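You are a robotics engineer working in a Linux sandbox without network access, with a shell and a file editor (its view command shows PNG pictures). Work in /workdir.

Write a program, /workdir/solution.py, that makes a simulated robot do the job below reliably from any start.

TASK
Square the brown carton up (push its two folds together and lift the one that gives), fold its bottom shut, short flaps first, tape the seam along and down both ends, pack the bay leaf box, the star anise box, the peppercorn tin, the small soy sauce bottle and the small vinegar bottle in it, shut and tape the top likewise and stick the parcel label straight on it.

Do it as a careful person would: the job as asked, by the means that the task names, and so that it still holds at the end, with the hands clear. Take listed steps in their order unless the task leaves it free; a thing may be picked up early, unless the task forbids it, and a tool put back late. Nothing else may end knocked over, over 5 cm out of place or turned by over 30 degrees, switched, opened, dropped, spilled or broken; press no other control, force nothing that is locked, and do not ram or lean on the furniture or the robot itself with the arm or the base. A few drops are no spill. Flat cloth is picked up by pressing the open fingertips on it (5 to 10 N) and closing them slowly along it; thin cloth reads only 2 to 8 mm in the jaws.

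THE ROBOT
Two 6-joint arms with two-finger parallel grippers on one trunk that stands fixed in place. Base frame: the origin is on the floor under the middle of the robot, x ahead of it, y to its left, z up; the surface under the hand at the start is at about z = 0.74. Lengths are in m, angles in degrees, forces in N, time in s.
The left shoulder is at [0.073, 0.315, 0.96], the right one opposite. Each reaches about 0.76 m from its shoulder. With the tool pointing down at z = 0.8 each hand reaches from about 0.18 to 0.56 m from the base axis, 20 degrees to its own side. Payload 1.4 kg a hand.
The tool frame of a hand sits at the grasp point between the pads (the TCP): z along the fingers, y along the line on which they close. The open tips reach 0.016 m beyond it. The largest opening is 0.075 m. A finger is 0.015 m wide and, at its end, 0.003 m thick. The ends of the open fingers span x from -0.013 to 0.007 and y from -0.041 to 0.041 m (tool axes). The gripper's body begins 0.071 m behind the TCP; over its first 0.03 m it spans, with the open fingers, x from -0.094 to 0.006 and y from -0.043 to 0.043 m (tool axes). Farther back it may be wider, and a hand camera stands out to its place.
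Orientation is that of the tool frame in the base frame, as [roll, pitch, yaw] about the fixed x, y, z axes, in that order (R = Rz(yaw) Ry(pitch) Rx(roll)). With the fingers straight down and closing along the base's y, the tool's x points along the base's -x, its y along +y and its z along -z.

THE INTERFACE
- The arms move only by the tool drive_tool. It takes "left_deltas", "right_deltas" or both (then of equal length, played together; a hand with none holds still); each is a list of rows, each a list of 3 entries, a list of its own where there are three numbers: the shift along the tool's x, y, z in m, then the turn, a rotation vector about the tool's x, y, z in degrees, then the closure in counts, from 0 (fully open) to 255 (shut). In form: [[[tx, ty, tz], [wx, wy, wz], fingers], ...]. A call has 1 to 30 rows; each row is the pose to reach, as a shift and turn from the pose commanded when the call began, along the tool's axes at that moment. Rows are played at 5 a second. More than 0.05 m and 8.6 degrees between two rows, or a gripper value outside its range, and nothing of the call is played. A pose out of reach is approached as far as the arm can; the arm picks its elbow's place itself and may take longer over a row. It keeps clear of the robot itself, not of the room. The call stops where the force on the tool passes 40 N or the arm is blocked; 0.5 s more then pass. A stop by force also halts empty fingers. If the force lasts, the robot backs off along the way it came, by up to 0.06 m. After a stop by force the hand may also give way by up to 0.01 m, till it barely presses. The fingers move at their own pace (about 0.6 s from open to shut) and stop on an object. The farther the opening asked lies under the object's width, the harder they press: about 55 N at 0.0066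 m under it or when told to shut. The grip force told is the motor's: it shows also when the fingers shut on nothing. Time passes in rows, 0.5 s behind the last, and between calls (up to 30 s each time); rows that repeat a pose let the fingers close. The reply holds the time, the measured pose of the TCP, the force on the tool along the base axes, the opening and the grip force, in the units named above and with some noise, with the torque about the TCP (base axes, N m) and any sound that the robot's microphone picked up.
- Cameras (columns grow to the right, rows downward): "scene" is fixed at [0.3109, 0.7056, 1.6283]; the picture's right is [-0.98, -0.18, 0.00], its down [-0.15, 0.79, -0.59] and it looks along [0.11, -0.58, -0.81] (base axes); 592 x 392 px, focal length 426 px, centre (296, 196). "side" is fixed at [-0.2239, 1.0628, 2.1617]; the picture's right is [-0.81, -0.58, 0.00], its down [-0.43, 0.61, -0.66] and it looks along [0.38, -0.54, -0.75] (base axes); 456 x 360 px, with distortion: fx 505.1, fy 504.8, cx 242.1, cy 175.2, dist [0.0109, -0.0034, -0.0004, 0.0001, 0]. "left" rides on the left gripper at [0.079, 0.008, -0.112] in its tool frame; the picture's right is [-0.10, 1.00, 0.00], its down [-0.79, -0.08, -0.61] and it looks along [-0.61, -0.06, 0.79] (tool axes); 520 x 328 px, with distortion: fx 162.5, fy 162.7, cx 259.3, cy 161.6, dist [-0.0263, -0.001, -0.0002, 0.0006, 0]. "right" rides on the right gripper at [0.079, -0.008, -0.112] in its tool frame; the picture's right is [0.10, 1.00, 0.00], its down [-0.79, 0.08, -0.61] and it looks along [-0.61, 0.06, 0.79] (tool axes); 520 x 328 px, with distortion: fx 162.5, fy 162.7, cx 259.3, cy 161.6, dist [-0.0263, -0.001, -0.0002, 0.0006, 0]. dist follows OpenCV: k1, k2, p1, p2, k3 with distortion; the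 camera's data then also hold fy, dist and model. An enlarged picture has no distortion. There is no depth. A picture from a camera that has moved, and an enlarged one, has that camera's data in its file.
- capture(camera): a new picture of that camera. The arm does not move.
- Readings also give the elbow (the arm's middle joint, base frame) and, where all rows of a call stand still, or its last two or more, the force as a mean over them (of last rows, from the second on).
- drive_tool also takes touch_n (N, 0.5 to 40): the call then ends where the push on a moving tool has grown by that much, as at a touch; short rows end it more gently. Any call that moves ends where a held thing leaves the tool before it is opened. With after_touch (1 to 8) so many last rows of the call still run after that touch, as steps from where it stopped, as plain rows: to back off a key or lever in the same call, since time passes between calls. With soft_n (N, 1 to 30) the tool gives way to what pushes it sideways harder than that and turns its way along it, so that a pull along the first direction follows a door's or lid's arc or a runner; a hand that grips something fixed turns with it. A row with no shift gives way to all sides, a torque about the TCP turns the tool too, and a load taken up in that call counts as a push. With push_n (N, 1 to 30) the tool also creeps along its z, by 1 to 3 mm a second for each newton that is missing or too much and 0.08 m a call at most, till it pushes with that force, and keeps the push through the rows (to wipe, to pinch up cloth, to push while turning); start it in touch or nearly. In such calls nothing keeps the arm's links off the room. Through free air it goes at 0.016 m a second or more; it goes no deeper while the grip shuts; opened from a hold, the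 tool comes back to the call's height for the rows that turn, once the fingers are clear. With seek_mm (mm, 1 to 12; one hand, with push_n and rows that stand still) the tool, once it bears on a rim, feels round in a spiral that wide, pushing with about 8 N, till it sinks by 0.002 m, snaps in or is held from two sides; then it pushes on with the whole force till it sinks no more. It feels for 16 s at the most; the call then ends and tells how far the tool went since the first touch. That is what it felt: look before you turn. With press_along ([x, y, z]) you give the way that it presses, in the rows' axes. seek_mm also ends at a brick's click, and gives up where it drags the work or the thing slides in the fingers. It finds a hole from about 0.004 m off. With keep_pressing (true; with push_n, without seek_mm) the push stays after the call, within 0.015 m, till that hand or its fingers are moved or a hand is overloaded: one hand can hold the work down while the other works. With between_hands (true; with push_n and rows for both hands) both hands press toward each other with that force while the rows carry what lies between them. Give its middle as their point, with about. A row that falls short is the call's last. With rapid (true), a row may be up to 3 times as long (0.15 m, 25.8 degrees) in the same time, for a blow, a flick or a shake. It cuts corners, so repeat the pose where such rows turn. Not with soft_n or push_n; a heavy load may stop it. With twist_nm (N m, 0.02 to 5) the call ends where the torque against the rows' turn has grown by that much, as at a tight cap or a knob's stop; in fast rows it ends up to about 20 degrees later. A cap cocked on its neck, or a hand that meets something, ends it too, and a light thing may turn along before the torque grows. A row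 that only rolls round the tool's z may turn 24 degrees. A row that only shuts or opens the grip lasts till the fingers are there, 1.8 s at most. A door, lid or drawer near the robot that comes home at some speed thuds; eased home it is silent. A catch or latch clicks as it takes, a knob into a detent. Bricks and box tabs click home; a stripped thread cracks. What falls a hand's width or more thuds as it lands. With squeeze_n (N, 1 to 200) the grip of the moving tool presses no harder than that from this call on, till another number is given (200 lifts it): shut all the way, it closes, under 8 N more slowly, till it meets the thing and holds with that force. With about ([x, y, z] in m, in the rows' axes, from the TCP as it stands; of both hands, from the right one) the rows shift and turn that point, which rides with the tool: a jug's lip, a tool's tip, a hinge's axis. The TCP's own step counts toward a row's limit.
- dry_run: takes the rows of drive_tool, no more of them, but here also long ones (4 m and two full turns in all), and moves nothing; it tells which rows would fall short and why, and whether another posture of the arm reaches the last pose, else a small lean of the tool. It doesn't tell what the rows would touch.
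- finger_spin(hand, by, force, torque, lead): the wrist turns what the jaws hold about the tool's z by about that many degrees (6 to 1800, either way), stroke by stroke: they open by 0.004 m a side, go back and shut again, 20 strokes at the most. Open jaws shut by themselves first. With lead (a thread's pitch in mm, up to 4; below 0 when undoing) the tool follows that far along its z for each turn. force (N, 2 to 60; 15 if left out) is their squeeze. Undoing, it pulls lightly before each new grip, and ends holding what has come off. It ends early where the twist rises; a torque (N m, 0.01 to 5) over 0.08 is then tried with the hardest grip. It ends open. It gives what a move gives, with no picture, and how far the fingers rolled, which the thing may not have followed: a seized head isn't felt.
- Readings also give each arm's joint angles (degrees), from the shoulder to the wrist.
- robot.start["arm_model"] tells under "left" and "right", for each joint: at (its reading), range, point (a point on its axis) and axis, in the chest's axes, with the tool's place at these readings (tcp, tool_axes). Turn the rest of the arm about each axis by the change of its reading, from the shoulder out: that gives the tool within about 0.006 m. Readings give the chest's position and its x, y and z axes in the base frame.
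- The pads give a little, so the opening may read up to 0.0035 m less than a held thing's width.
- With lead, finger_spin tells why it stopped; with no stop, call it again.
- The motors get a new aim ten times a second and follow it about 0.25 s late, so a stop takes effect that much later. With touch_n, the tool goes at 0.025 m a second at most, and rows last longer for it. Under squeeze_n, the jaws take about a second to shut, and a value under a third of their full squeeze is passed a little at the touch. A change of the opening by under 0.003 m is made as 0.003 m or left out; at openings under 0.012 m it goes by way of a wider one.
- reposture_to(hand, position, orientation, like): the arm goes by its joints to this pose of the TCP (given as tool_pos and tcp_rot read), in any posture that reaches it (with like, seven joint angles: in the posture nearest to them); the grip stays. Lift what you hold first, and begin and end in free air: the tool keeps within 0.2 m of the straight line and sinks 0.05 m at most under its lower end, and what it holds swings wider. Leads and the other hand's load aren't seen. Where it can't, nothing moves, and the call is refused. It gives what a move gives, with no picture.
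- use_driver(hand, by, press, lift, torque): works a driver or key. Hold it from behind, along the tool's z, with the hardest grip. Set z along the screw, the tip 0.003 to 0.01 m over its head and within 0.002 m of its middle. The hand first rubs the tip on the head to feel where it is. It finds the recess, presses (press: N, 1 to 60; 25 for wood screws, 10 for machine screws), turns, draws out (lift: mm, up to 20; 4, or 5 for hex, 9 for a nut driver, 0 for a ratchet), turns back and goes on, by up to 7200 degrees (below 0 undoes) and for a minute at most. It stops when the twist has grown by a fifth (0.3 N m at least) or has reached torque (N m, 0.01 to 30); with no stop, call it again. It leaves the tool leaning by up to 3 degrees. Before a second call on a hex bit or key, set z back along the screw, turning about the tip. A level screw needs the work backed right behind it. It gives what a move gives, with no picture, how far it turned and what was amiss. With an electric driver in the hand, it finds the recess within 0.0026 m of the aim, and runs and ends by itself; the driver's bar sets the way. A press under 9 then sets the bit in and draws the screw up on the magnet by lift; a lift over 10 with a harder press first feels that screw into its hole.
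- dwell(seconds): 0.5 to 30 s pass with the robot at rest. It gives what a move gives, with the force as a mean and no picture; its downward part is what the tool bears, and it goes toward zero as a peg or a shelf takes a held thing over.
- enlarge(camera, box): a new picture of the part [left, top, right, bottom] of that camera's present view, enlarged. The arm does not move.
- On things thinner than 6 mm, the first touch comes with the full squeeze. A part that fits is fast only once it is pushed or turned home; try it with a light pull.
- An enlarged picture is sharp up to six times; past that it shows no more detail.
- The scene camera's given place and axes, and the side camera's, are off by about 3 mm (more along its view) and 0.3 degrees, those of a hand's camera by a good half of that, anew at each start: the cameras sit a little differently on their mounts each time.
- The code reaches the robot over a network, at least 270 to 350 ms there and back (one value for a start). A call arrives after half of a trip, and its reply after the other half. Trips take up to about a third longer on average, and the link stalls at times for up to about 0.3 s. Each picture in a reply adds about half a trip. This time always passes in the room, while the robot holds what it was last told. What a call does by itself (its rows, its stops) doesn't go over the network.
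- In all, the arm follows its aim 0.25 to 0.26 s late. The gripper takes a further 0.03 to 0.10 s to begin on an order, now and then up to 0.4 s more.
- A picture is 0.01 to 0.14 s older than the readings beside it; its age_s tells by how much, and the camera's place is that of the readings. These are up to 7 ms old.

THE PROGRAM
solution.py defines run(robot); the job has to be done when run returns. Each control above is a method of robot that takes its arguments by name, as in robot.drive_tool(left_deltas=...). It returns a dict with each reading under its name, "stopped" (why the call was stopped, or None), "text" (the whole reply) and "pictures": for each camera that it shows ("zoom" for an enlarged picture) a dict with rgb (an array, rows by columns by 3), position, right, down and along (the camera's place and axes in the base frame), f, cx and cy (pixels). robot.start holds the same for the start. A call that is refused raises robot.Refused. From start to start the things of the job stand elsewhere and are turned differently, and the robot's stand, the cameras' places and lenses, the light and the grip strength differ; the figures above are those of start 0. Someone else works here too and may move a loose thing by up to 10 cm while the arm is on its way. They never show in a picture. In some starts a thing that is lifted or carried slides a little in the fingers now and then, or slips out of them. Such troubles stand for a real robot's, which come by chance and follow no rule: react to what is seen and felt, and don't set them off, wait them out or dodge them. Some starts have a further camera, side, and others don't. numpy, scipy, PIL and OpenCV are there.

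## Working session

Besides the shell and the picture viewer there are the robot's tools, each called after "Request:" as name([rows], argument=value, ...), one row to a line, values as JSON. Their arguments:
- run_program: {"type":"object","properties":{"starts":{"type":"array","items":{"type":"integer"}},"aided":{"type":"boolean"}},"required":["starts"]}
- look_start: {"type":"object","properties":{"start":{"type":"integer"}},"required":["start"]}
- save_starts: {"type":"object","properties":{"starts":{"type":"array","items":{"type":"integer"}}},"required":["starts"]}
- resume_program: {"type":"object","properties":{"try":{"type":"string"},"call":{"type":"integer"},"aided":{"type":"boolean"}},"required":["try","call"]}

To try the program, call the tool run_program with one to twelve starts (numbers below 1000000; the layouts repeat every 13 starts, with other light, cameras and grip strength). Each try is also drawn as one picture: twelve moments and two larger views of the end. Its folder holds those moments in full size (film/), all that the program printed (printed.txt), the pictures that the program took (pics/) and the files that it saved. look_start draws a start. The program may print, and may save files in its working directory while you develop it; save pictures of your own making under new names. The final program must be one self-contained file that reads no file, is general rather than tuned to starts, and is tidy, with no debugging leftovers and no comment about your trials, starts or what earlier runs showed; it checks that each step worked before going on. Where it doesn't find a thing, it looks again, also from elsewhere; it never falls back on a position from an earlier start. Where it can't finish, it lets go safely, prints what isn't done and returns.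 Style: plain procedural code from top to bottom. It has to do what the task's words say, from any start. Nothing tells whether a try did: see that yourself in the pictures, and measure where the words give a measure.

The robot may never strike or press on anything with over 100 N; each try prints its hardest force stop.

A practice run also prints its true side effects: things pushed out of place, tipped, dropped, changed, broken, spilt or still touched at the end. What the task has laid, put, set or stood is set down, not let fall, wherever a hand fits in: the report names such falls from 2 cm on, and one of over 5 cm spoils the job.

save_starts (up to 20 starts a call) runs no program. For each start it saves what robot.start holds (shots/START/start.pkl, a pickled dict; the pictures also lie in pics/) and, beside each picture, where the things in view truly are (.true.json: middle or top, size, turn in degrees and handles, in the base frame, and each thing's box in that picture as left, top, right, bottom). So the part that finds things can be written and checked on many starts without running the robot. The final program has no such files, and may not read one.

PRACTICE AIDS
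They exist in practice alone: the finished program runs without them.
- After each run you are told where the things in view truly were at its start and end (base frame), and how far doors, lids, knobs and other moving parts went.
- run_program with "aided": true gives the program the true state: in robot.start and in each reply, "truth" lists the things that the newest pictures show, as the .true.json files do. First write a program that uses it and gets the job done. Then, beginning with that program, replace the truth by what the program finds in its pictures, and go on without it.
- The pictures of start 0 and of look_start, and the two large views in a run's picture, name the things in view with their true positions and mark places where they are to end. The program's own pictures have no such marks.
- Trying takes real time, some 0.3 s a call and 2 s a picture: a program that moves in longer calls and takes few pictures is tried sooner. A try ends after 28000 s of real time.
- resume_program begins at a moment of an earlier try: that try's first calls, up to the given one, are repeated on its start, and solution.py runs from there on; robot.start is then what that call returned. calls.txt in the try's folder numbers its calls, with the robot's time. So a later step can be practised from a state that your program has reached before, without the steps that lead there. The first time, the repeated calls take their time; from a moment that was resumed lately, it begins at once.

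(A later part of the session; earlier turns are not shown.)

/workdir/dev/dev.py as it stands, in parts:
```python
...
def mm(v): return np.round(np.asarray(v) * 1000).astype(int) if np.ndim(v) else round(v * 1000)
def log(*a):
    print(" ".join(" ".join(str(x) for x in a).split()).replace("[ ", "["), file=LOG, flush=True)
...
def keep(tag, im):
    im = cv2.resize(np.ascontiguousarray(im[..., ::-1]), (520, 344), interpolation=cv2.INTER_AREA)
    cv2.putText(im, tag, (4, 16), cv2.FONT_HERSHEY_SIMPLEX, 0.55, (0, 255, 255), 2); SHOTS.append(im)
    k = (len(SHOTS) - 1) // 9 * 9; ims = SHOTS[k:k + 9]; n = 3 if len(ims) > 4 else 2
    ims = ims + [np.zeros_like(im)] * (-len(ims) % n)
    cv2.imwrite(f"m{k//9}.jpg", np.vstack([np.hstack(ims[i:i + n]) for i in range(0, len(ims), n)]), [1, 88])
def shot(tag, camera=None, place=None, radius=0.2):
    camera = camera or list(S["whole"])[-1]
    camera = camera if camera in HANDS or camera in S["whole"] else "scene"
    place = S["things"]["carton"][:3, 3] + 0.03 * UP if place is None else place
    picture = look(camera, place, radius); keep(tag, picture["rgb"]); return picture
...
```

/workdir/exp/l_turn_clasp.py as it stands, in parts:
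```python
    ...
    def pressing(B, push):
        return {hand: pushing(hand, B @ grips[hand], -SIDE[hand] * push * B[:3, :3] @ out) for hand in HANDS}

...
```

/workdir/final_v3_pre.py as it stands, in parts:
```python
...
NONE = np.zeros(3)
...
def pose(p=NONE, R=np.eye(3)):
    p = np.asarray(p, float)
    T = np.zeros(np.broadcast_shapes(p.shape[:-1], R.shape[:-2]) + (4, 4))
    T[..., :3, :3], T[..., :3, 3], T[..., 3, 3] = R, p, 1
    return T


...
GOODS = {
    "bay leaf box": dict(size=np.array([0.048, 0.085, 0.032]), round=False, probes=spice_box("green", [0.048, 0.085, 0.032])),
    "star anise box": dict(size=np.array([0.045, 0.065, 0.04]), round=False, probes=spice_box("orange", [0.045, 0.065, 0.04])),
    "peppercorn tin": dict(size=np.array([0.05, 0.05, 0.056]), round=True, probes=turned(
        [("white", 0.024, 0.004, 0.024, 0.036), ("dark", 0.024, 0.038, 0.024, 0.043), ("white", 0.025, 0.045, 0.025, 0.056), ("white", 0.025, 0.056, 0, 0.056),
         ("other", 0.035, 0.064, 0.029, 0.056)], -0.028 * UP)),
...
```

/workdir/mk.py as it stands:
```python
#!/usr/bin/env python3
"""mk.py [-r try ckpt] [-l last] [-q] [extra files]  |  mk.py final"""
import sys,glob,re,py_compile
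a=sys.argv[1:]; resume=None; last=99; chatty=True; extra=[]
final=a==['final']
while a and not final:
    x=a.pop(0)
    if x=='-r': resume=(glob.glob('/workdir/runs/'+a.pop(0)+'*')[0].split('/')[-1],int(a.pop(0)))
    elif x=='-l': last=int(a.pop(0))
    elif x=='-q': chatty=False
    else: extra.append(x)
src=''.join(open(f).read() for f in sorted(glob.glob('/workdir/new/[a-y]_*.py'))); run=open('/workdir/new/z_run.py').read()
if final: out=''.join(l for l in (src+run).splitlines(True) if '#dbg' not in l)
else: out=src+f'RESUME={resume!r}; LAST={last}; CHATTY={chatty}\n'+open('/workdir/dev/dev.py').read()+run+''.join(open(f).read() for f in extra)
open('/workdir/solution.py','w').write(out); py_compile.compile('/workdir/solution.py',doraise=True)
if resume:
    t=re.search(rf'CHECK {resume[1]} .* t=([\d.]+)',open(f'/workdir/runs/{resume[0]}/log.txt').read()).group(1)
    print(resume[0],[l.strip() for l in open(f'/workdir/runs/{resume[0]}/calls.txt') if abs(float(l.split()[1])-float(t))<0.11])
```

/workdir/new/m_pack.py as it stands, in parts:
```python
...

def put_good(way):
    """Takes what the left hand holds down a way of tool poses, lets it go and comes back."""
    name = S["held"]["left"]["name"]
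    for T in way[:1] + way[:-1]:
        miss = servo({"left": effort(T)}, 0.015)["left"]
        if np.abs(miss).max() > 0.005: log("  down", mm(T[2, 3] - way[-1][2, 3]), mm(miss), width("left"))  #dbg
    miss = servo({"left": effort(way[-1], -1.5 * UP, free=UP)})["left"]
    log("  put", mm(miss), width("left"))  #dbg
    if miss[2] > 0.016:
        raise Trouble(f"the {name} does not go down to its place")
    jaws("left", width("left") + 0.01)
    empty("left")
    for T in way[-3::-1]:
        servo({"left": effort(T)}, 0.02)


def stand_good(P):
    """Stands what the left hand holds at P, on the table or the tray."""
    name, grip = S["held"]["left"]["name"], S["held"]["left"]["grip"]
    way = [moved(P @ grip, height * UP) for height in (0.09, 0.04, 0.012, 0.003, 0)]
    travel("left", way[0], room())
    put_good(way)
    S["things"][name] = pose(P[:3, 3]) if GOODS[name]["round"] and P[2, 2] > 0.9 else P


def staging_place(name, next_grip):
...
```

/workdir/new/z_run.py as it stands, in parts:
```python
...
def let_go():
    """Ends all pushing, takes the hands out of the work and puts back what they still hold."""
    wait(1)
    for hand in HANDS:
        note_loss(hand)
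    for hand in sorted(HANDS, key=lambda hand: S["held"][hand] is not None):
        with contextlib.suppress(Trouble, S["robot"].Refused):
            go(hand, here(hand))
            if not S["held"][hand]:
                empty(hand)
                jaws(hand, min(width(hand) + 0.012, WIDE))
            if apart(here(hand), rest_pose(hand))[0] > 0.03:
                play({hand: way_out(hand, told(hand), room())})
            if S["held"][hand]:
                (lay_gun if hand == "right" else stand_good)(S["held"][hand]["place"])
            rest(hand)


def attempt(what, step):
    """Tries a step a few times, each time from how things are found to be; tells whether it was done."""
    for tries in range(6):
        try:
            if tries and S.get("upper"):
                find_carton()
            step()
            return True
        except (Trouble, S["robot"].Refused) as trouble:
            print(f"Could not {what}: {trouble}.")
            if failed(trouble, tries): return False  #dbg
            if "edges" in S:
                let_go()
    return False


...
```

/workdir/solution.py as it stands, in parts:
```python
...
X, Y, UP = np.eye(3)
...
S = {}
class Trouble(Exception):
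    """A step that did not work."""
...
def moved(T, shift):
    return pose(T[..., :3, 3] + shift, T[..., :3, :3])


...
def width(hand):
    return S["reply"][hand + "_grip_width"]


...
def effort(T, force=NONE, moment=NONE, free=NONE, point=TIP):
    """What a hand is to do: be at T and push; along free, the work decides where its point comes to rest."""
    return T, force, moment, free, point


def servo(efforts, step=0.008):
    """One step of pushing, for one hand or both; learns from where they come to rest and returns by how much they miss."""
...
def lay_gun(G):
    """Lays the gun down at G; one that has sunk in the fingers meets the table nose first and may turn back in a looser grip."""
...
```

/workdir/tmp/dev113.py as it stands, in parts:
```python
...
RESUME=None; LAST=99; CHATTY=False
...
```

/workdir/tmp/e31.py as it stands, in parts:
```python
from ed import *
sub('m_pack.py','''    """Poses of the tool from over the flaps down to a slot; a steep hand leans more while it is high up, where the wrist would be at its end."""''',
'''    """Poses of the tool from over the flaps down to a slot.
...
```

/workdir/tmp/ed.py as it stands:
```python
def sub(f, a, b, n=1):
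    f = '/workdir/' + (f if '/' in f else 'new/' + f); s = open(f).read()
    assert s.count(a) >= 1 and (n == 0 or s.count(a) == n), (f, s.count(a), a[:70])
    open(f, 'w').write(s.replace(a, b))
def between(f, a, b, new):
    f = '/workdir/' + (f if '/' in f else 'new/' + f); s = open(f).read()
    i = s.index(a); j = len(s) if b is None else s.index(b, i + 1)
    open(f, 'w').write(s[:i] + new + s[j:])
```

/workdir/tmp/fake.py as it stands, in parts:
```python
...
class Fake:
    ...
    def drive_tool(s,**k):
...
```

```bash
cd /workdir/tmp && cat > e130.py <<'EOF'
from ed import sub
sub('m_pack.py','''def put_good(way):
    """Takes what the left hand holds down a way of tool poses, lets it go and comes back."""
''','''def put_good(way, anyhow=False):
    """Takes what the left hand holds down a way of tool poses, lets it go and comes back.

    What has slid in the fingers comes to bear too early; with anyhow it is let go there, once the hand has stopped pressing."""
''')
sub('m_pack.py','''    if miss[2] > 0.016:
        raise Trouble(f"the {name} does not go down to its place")
''','''    if miss[2] > 0.016:
        if not anyhow:
            raise Trouble(f"the {name} does not go down to its place")
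        way = [moved(T, miss[2] * UP) for T in way]
        S["trim"]["left"] = S["trim"]["left"] * (X + Y)
        servo({"left": effort(way[-1], -1.5 * UP, free=UP)})
        log("  eased", mm(D["misses"]["left"]), width("left"))  #dbg
''')
sub('m_pack.py','def stand_good(P):','def stand_good(P, anyhow=False):')
sub('m_pack.py','''    put_good(way)
    S["things"][name] = pose''','''    put_good(way, anyhow)
    S["things"][name] = pose''')
sub('z_run.py','''            if S["held"][hand]:
                (lay_gun if hand == "right" else stand_good)(S["held"][hand]["place"])
''','''            if S["held"][hand] and hand == "right":
                lay_gun(S["held"][hand]["place"])
            elif S["held"][hand]:
                stand_good(S["held"][hand]["place"], anyhow=True)
''')
sub('z_run.py','''        try:
            if tries and''','''        try:
            if any(S["held"].values()):
                raise Trouble("a hand has not put down what it held")
            if tries and''')
EOF
python3 e130.py && cd .. && mkdir -p x && cat > x/slid.py <<'EOF'


# test: the hand believes it holds two of the goods 28 mm lower than it does
_take_good, SLID = take_good, set()
def take_good(name, grips, flaws):
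    ok = _take_good(name, grips, flaws)
    if ok and name not in SLID and name in ("small soy sauce bottle", "bay leaf box"):
        SLID.add(name); log("  FAKE SLIDE", name)
        if "bottle" in name: S["held"]["left"]["grip"] = moved(S["held"]["left"]["grip"], -0.028 * UP)
        else: S["slide"] = 0.026; S["held"]["left"]["grip"] = moved(S["held"]["left"]["grip"], -0.026 * UP)
    return ok
_put_good = put_good
def put_good(way, anyhow=False):
    s = S.pop("slide", 0)
    _put_good([moved(T, -s * UP) for T in way], anyhow)
    if anyhow: shot("put back", "left")
_run = run
def run(robot):
    S["askew"] = 0
    if robot.start["time_s"] < 1100: return _run(robot)
    def tell(r):
        print(r["time_s"], r["left_tool_pos"], r["left_tcp_rot"], r["left_grip_width"], r["left_contact_force"], r["left_joint angles"])
    def see():
        for c in ("left", "scene", "side"):
            r = robot.capture(camera=c); keep(c, r["pictures"][c]["rgb"])
        print([{k: t[k] for k in t if k in ("centre", "tilt", "size")} for t in r["truth"] if "vinegar" in t["name"]]); return r
    tell(robot.start); tell(see())
    R = Rot.from_euler("xyz", robot.start["left_tcp_rot"], degrees=True).as_matrix()
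    for dz in (0.02, 0.02, 0.02, 0.02, 0.02):
        r = robot.drive_tool(left_deltas=[[(R.T @ [0, 0, dz * k / 3]).tolist(), [0, 0, 0], 255] for k in (1, 2, 3)]); tell(r)
    see()
EOF
./mk.py -r 118_start1009 5 -l 7 x/slid.py && grep -n "def begin" -A3 solution.py | head
```

```text
118_start1009 ['366 784.1 s dwell']
311:def begin(robot):
312-    load_arms(robot.start)
313-    S.update(robot=robot, reply=robot.start, things={}, opening=dict.fromkeys(HANDS, WIDE), trim=dict.fromkeys(HANDS, NONE))
314-    S.update(held=dict.fromkeys(HANDS), load=dict.fromkeys(HANDS), adrift={}, other_ways=[])
```

Request:
resume_program(try="118_start1009", call=366, aided=true)

```text
start 1009: the program ran to its end; ended at 1404 s after 360 calls; force stops 0; side effects: none; picture: runs/122_start1009/film.png
truly, at the start (base frame, m): brown carton middle [0.41, 0.2, 0.742], turned -90.0 degrees; bay leaf box middle [0.483, 0.465, 0.76], turned 18.0 degrees; brown carton inside top [0.365, 0.2, 0.818], turned -90.0 degrees; star anise box middle [0.443, 0.589, 0.764], turned 18.0 degrees; peppercorn tin middle [0.509, 0.652, 0.772], turned 18.0 degrees; small soy sauce bottle middle [0.575, 0.452, 0.784], turned 18.0 degrees; small vinegar bottle middle [0.543, 0.553, 0.784], turned 18.0 degrees; parcel label middle [0.389, -0.308, 0.815], turned -101.0 degrees; brown carton back bottom flap middle [0.321, 0.05, 0.751], turned to 0.0 degrees (shut 90.0, open 0.0); brown carton back wall middle [0.41, 0.05, 0.751], turned to 178.0 degrees (shut 90.0, open 0.0); red tape gun middle [0.409, -0.12, 0.769], turned -7.0 degrees; brown carton front bottom flap middle [0.321, 0.2, 0.742], turned to 0.0 degrees (shut 90.0, open 0.0); brown carton back top flap middle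 [0.499, 0.05, 0.751], turned to 0.0 degrees (shut 90.0, open 0.0); brown carton left bottom flap middle [0.325, 0.235, 0.748], turned to 0.0 degrees (shut 90.0, open 0.0); brown carton left wall middle [0.41, 0.235, 0.748], turned to 2.0 degrees (shut 90.0, open 0.0); brown carton front top flap middle [0.499, 0.2, 0.742], turned to 0.0 degrees (shut 90.0, open 0.0)
truly, at the end (base frame, m): brown carton middle [0.278, 0.061, 0.792], turned 120.0 degrees; bay leaf box middle [0.395, 0.065, 0.763], turned -150.0 degrees; brown carton inside top [0.345, 0.099, 0.748], turned 120.0 degrees; star anise box middle [0.394, 0.061, 0.799], turned -150.0 degrees; peppercorn tin middle [0.34, 0.01, 0.775], turned -52.0 degrees; small soy sauce bottle middle [0.358, 0.124, 0.784], turned 123.0 degrees; small vinegar bottle middle [0.315, 0.089, 0.784], turned 2.0 degrees; parcel label middle [0.389, -0.308, 0.815], turned -101.0 degrees; brown carton right top flap middle [0.287, 0.197, 0.877], turned to -1.5 degrees (shut 90.0, open 0.0); brown carton right wall middle [0.288, 0.196, 0.792], turned to 89.5 degrees (shut 90.0, open 0.0); brown carton back top flap middle [0.41, 0.139, 0.881], turned to 0.2 degrees (shut 90.0, open 0.0); red tape gun middle [0.286, -0.465, 0.769], turned 30.0 degrees; label feeder middle [0.414, -0.313, 0.777], turned -101.0 degrees; brown carton front top flap middle [0.278, 0.06, 0.881], turned to -1.4 degrees (shut 90.0, open 0.0); brown carton right bottom flap middle [0.308, 0.164, 0.745], turned to 89.7 degrees (shut 90.0, open 0.0); brown carton back wall middle [0.411, 0.139, 0.792], turned to 90.5 degrees (shut 90.0, open 0.0)
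truly, parts that move: brown carton back bottom flap turns from 90 (shut) to 0 (open) degrees: 0 at the start, 0 to 90.3 on the way, 90 at the end; brown carton back wall turns from 90 (shut) to 0 (open) degrees: 178 at the start, 90.5 to 178 on the way, 90.5 at the end; brown carton front bottom flap turns from 90 (shut) to 0 (open) degrees: 0 at the start, 0 to 90.2 on the way, 90 at the end; brown carton back top flap turns from 90 (shut) to 0 (open) degrees: 0 at the start, 0 to 4 on the way, 0.2 at the end; brown carton left bottom flap turns from 90 (shut) to 0 (open) degrees: 0 at the start, 0 to 90 on the way, 89.7 at the end; brown carton left wall turns from 90 (shut) to 0 (open) degrees: 2 at the start, 2 to 89.5 on the way, 89.5 at the end; brown carton front top flap turns from 90 (shut) to 0 (open) degrees: 0 at the start, -1.4 to 1.2 on the way, -1.4 at the end; brown carton right bottom flap turns from 90 (shut) to 0 (open) degrees: 90 at the start, 89.7 to 90 on the way, 89.7 at the end
Could not pack the goods: the small soy sauce bottle does not go down to its place.
Could not pack the goods: the bay leaf box does not go down to its place.
The carton is packed, taped and labelled.
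```

Request:
resume_program(try="121_start1035", call=550, aided=true)

```text
start 1035: the program crashed; ended at 1146 s after 3 calls; force stops 0; side effects: padala vinegar is still touched; picture: runs/123_start1035/film.png
truly, at the start (base frame, m): brown carton middle [0.41, 0.2, 0.742], turned -90.0 degrees; bay leaf box middle [0.483, 0.465, 0.76], turned 18.0 degrees; brown carton inside top [0.365, 0.2, 0.818], turned -90.0 degrees; star anise box middle [0.443, 0.589, 0.764], turned 18.0 degrees; peppercorn tin middle [0.509, 0.652, 0.772], turned 18.0 degrees; small soy sauce bottle middle [0.575, 0.452, 0.784], turned 18.0 degrees; small vinegar bottle middle [0.543, 0.553, 0.784], turned 18.0 degrees; parcel label middle [0.389, -0.308, 0.815], turned -101.0 degrees; brown carton back bottom flap middle [0.321, 0.05, 0.751], turned to 0.0 degrees (shut 90.0, open 0.0); brown carton back wall middle [0.41, 0.05, 0.751], turned to 178.0 degrees (shut 90.0, open 0.0); red tape gun middle [0.409, -0.12, 0.769], turned -7.0 degrees; brown carton front bottom flap middle [0.321, 0.2, 0.742], turned to 0.0 degrees (shut 90.0, open 0.0); brown carton back top flap middle [0.499, 0.05, 0.751], turned to 0.0 degrees (shut 90.0, open 0.0); brown carton left bottom flap middle [0.325, 0.235, 0.748], turned to 0.0 degrees (shut 90.0, open 0.0); brown carton left wall middle [0.41, 0.235, 0.748], turned to 2.0 degrees (shut 90.0, open 0.0); brown carton front top flap middle [0.499, 0.2, 0.742], turned to 0.0 degrees (shut 90.0, open 0.0)
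truly, at the end (base frame, m): brown carton middle [0.278, 0.062, 0.792], turned 120.0 degrees; star anise box middle [0.395, 0.06, 0.799], turned -150.0 degrees; small soy sauce bottle middle [0.359, 0.126, 0.784], turned 1.0 degrees; small vinegar bottle middle [0.393, 0.369, 0.781], turned -15.0 degrees; parcel label middle [0.389, -0.308, 0.815], turned -101.0 degrees; brown carton right wall middle [0.289, 0.198, 0.792], turned to 89.6 degrees (shut 90.0, open 0.0); goods tray middle [0.503, 0.54, 0.746], turned 18.0 degrees; brown carton right top flap middle [0.288, 0.198, 0.877], turned to -0.8 degrees (shut 90.0, open 0.0); brown carton right bottom flap middle [0.308, 0.165, 0.745], turned to 89.8 degrees (shut 90.0, open 0.0); brown carton back wall middle [0.411, 0.14, 0.792], turned to 90.4 degrees (shut 90.0, open 0.0); brown carton back top flap middle [0.41, 0.14, 0.881], turned to 1.1 degrees (shut 90.0, open 0.0); brown carton back bottom flap middle [0.378, 0.121, 0.742], turned to 90.1 degrees (shut 90.0, open 0.0); red tape gun middle [0.263, -0.462, 0.769], turned 31.0 degrees; label feeder middle [0.414, -0.313, 0.777], turned -101.0 degrees; brown carton front bottom flap middle [0.311, 0.081, 0.742], turned to 90.1 degrees (shut 90.0, open 0.0); brown carton front top flap middle [0.278, 0.062, 0.881], turned to 0.1 degrees (shut 90.0, open 0.0)
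truly, parts that move: brown carton back bottom flap turns from 90 (shut) to 0 (open) degrees: 0 at the start, -1.1 to 90.3 on the way, 90.1 at the end; brown carton back wall turns from 90 (shut) to 0 (open) degrees: 178 at the start, 45.3 to 178 on the way, 90.4 at the end; brown carton front bottom flap turns from 90 (shut) to 0 (open) degrees: 0 at the start, -0.1 to 90.3 on the way, 90.1 at the end; brown carton back top flap turns from 90 (shut) to 0 (open) degrees: 0 at the start, 0 to 3.1 on the way, 1.1 at the end; brown carton left bottom flap turns from 90 (shut) to 0 (open) degrees: 0 at the start, -0.1 to 145.6 on the way, 89.8 at the end; brown carton left wall turns from 90 (shut) to 0 (open) degrees: 2 at the start, 2 to 134.7 on the way, 89.6 at the end; brown carton front top flap turns from 90 (shut) to 0 (open) degrees: 0 at the start, -1.1 to 1.7 on the way, 0.1 at the end; brown carton left top flap turns from 90 (shut) to 0 (open) degrees: 0 at the start, -0.1 to 0.2 on the way, 0 at the end
1144.7 [0.3842, 0.3786, 0.797] [178.7, 53.2, 122.4] 0.0411 [-5.3, 0.8, 23.5] [-32.3, 27.4, 0.0, 124.7, 25.7, 36.8, -88.2]
[{'centre': [0.393, 0.369, 0.781], 'size': [0.044, 0.044, 0.081], 'tilt': 0}]
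Traceback (most recent call last):
  File "solution.py", line 2881, in run
    tell(robot.start); tell(see())
                       ~~~~^^^^^^^
  File "solution.py", line 2876, in tell
    print(r["time_s"], r["left_tool_pos"], r["left_tcp_rot"], r["left_grip_width"], r["left_contact_force"], r["left_joint angles"])
          ~^^^^^^^^^^
KeyError: 'time_s'
```

```bash
cd /workdir && grep -n "FAKE\|FAILED\|eased\|put \|down \|CHECK\|^in \|took\|staging \[" runs/122_start1009/log.txt | cut -c1-130 | sed -n 1,70p; ls runs/123_start1035 runs/123_start1035/pics; md5sum solution.py final_v3.py
```

```text
14:CHECK 6 turn it over t=923.0 cpu=16 21:42 182MB
17:took 0.0486 [0 0 0]
19:down 192 [0 2 -6] 0.0486
20:down 192 [-3 2 -6] 0.0486
21:down 144 [0 0 10] 0.0486
22:put [-1 1 -2] 0.0486
23:in peppercorn tin [-4 3 -6] c=[337 99 748] y=209 t=90 lw=90 B:l90,f90 T:l-0,r-2,f0,b1
26:took 0.0416 [0 0 -3]
27:FAKE SLIDE small soy sauce bottle
29:down 40 [3 2 7] 0.0416
30:down 12 [3 0 12] 0.0416
31:down 3 [6 -2 19] 0.0419
32:put [7 -3 18] 0.0422
33:FAILED the small soy sauce bottle does not go down to its place [' stand_good(staging_place(name, grip))', ' File "solution.py"
35:down 90 [-8 -3 -3] 0.0419
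36:down 12 [8 2 9] 0.0419
37:down 3 [15 5 17] 0.0419
38:put [16 3 19] 0.0419
39:eased [-14 -5 3] 0.0419
46:took 0.0419 [1 0 1]
48:down 90 [-4 0 -6] 0.0419
49:down 40 [5 2 7] 0.0419
50:put [-1 0 0] 0.0419
51:staging [401 325]
54:took 0.0253 [0 0 -1]
56:put [1 -1 0] 0.0253
57:in small soy sauce bottle [2 -1 -1] c=[337 99 748] y=209 t=90 rw=90 B: T:l-0,r-2,f0,b1
60:took 0.047 [-1 0 -1]
61:FAKE SLIDE bay leaf box
63:down 12 [10 -6 12] 0.047
64:down 3 [16 -12 18] 0.047
65:put [16 -12 20] 0.047
66:FAILED the bay leaf box does not go down to its place [' pack_good(name, *places[name])', ' File "solution.py", line 2417, in p
69:down 12 [3 3 11] 0.047
70:down 3 [2 4 16] 0.0474
71:put [3 3 18] 0.0474
72:eased [1 3 3] 0.047
77:took 0.047 [-1 0 -2]
79:down 150 [-2 1 6] 0.047
80:put [-1 0 1] 0.047
81:in bay leaf box [1 4 -5] c=[339 99 748] y=210 t=90 lw=90 B:l90,b90 T:l-0,r-2,f-1,b0
84:took 0.0442 [-2 -1 -3]
86:put [-4 2 -4] 0.0442
87:in star anise box [-1 10 -4] c=[339 99 748] y=210 t=90 lw=90 B:l90,b90 T:l-0,r-2,f-1,b0
90:took 0.0419 [0 0 -2]
92:down 90 [-2 3 -6] 0.0419
93:down 40 [3 2 9] 0.0419
94:put [-3 -1 -3] 0.0419
95:staging [401 350]
98:took 0.0253 [0 0 0]
100:put [0 -1 0] 0.0253
101:in small vinegar bottle [-5 -2 -2] c=[339 99 748] y=210 t=90 rw=90 B: T:l-0,r-2,f-1,b0
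102:CHECK 7 pack the goods t=1404.0 cpu=44 21:51 197MB
runs/123_start1035:
calls.txt
film
film.png
log.txt
m0.jpg
pics
printed.txt
solution.py

runs/123_start1035/pics:
599_left.json
599_left.png
600_scene.json
600_scene.png
601_side.json
601_side.png
37bb120ad48202c296d16fe276caaabc  solution.py
9adc926c507330f7355bb66cce35dd0d  final_v3.py
```

View /workdir/runs/123_start1035/m0.jpg

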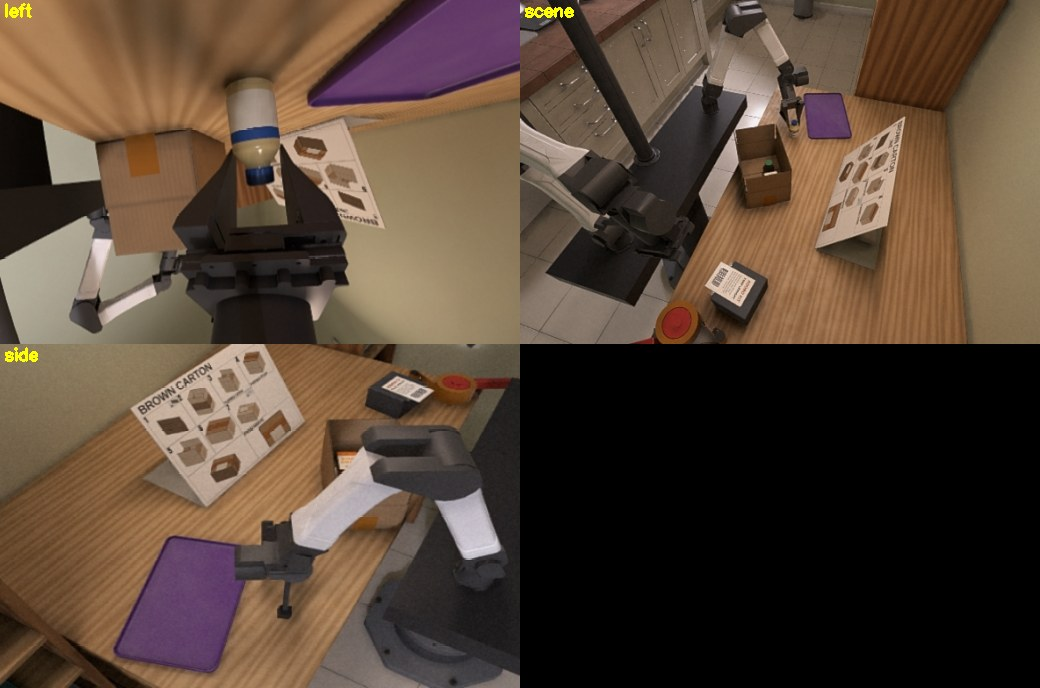

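```bash
cd /workdir/tmp && cat > e131.py <<'EOF'
from ed import sub
sub('m_pack.py','''        way = [moved(T, miss[2] * UP) for T in way]
        S["trim"]["left"] = S["trim"]["left"] * (X + Y)
''','''        way, S["trim"]["left"] = [moved(T, miss[2] * UP) for T in way], NONE
''')
sub('m_pack.py','''    put_good(way, anyhow)
    S["things"][name] = pose(P[:3, 3]) if GOODS[name]["round"] and P[2, 2] > 0.9 else P
''','''    S["things"][name] = pose(P[:3, 3]) if GOODS[name]["round"] and P[2, 2] > 0.9 else P
    put_good(way, anyhow)
''')
EOF
python3 e131.py && cd .. && ./mk.py -r 118_start1009 5 -l 7 x/slid.py
```

```text
118_start1009 ['366 784.1 s dwell']
```

Request:
resume_program(try="118_start1009", call=366, aided=true)

```text
start 1009: the program ran to its end; ended at 1414 s after 359 calls; force stops 0; side effects: none; picture: runs/124_start1009/film.png
truly, at the start (base frame, m): brown carton middle [0.41, 0.2, 0.742], turned -90.0 degrees; bay leaf box middle [0.483, 0.465, 0.76], turned 18.0 degrees; brown carton inside top [0.365, 0.2, 0.818], turned -90.0 degrees; star anise box middle [0.443, 0.589, 0.764], turned 18.0 degrees; peppercorn tin middle [0.509, 0.652, 0.772], turned 18.0 degrees; small soy sauce bottle middle [0.575, 0.452, 0.784], turned 18.0 degrees; small vinegar bottle middle [0.543, 0.553, 0.784], turned 18.0 degrees; parcel label middle [0.389, -0.308, 0.815], turned -101.0 degrees; brown carton back bottom flap middle [0.321, 0.05, 0.751], turned to 0.0 degrees (shut 90.0, open 0.0); brown carton back wall middle [0.41, 0.05, 0.751], turned to 178.0 degrees (shut 90.0, open 0.0); red tape gun middle [0.409, -0.12, 0.769], turned -7.0 degrees; brown carton front bottom flap middle [0.321, 0.2, 0.742], turned to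 0.0 degrees (shut 90.0, open 0.0); brown carton back top flap middle [0.499, 0.05, 0.751], turned to 0.0 degrees (shut 90.0, open 0.0); brown carton left bottom flap middle [0.325, 0.235, 0.748], turned to 0.0 degrees (shut 90.0, open 0.0); brown carton left wall middle [0.41, 0.235, 0.748], turned to 2.0 degrees (shut 90.0, open 0.0); brown carton front top flap middle [0.499, 0.2, 0.742], turned to 0.0 degrees (shut 90.0, open 0.0)
truly, at the end (base frame, m): brown carton middle [0.279, 0.063, 0.792], turned 120.0 degrees; bay leaf box middle [0.395, 0.07, 0.763], turned -150.0 degrees; brown carton inside top [0.346, 0.101, 0.748], turned 120.0 degrees; star anise box middle [0.395, 0.063, 0.799], turned -150.0 degrees; peppercorn tin middle [0.339, 0.013, 0.775], turned -52.0 degrees; small soy sauce bottle middle [0.359, 0.125, 0.784], turned 119.0 degrees; small vinegar bottle middle [0.315, 0.092, 0.784], turned 0.0 degrees; parcel label middle [0.389, -0.308, 0.815], turned -101.0 degrees; brown carton right top flap middle [0.289, 0.199, 0.877], turned to -1.2 degrees (shut 90.0, open 0.0); brown carton right wall middle [0.29, 0.199, 0.792], turned to 89.5 degrees (shut 90.0, open 0.0); brown carton back top flap middle [0.411, 0.141, 0.881], turned to 0.8 degrees (shut 90.0, open 0.0); red tape gun middle [0.286, -0.465, 0.769], turned 30.0 degrees; label feeder middle [0.414, -0.313, 0.777], turned -101.0 degrees; brown carton front top flap middle [0.279, 0.062, 0.881], turned to -0.7 degrees (shut 90.0, open 0.0); brown carton right bottom flap middle [0.309, 0.166, 0.745], turned to 89.7 degrees (shut 90.0, open 0.0); brown carton back wall middle [0.412, 0.141, 0.792], turned to 90.5 degrees (shut 90.0, open 0.0)
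truly, parts that move: brown carton back bottom flap turns from 90 (shut) to 0 (open) degrees: 0 at the start, 0 to 90.3 on the way, 90 at the end; brown carton back wall turns from 90 (shut) to 0 (open) degrees: 178 at the start, 90.5 to 178 on the way, 90.5 at the end; brown carton front bottom flap turns from 90 (shut) to 0 (open) degrees: 0 at the start, 0 to 90.2 on the way, 90 at the end; brown carton back top flap turns from 90 (shut) to 0 (open) degrees: 0 at the start, 0 to 3.1 on the way, 0.8 at the end; brown carton left bottom flap turns from 90 (shut) to 0 (open) degrees: 0 at the start, 0 to 90 on the way, 89.7 at the end; brown carton left wall turns from 90 (shut) to 0 (open) degrees: 2 at the start, 2 to 89.5 on the way, 89.5 at the end; brown carton front top flap turns from 90 (shut) to 0 (open) degrees: 0 at the start, -0.8 to 1.2 on the way, -0.7 at the end; brown carton right bottom flap turns from 90 (shut) to 0 (open) degrees: 90 at the start, 89.7 to 90 on the way, 89.7 at the end
Could not pack the goods: the small soy sauce bottle does not go down to its place.
Could not pack the goods: the bay leaf box does not go down to its place.
The carton is packed, taped and labelled.
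```

```bash
cd /workdir && grep -n "FAKE\|FAILED\|eased\|^put \|CHECK" runs/124_start1009/log.txt | cut -c1-100; ./mk.py final && cp solution.py final_v4.py && rm -rf new_bak125 && cp -r new new_bak125 && diff final_v3.py solution.py; grep -c "dbg\|FAKE\|RESUME" solution.py; md5sum solution.py
```

```text
14:CHECK 6 turn it over t=921.9 cpu=13 22:30 183MB
20:put [-2 2 -4] 0.0486
25:FAKE SLIDE small soy sauce bottle
31:put [7 -3 17] 0.0422
32:FAILED the small soy sauce bottle does not go down to its place [' stand_good(staging_place(name,
37:put [18 5 19] 0.0419
38:eased [6 2 3] 0.0419
49:put [-3 -1 -3] 0.0419
55:put [0 -2 -1] 0.0253
60:FAKE SLIDE bay leaf box
64:put [13 -11 20] 0.047
65:FAILED the bay leaf box does not go down to its place [' pack_good(name, *places[name])', ' File 
70:put [3 3 17] 0.0474
71:eased [2 3 2] 0.047
79:put [-3 3 -3] 0.047
85:put [-4 3 -5] 0.0442
92:put [-3 0 -3] 0.0419
98:put [1 -2 0] 0.0253
100:CHECK 7 pack the goods t=1413.8 cpu=48 22:41 197MB
2302,2303c2302,2305
< def put_good(way):
<     """Takes what the left hand holds down a way of tool poses, lets it go and comes back."""
---
> def put_good(way, anyhow=False):
>     """Takes what the left hand holds down a way of tool poses, lets it go and comes back.
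> 
>     What has slid in the fingers comes to bear too early; with anyhow it is let go there, once the hand has stopped pressing."""
2309c2311,2314
<         raise Trouble(f"the {name} does not go down to its place")
---
>         if not anyhow:
>             raise Trouble(f"the {name} does not go down to its place")
>         way, S["trim"]["left"] = [moved(T, miss[2] * UP) for T in way], NONE
>         servo({"left": effort(way[-1], -1.5 * UP, free=UP)})
2316c2321
< def stand_good(P):
---
> def stand_good(P, anyhow=False):
2321d2325
<     put_good(way)
2322a2327
>     put_good(way, anyhow)
2636,2637c2641,2644
<             if S["held"][hand]:
<                 (lay_gun if hand == "right" else stand_good)(S["held"][hand]["place"])
---
>             if S["held"][hand] and hand == "right":
>                 lay_gun(S["held"][hand]["place"])
>             elif S["held"][hand]:
>                 stand_good(S["held"][hand]["place"], anyhow=True)
2644a2652,2653
>             if any(S["held"].values()):
>                 raise Trouble("a hand has not put down what it held")
0
7cc70069d3424f088ea5bf45f06d2e42  solution.py
```

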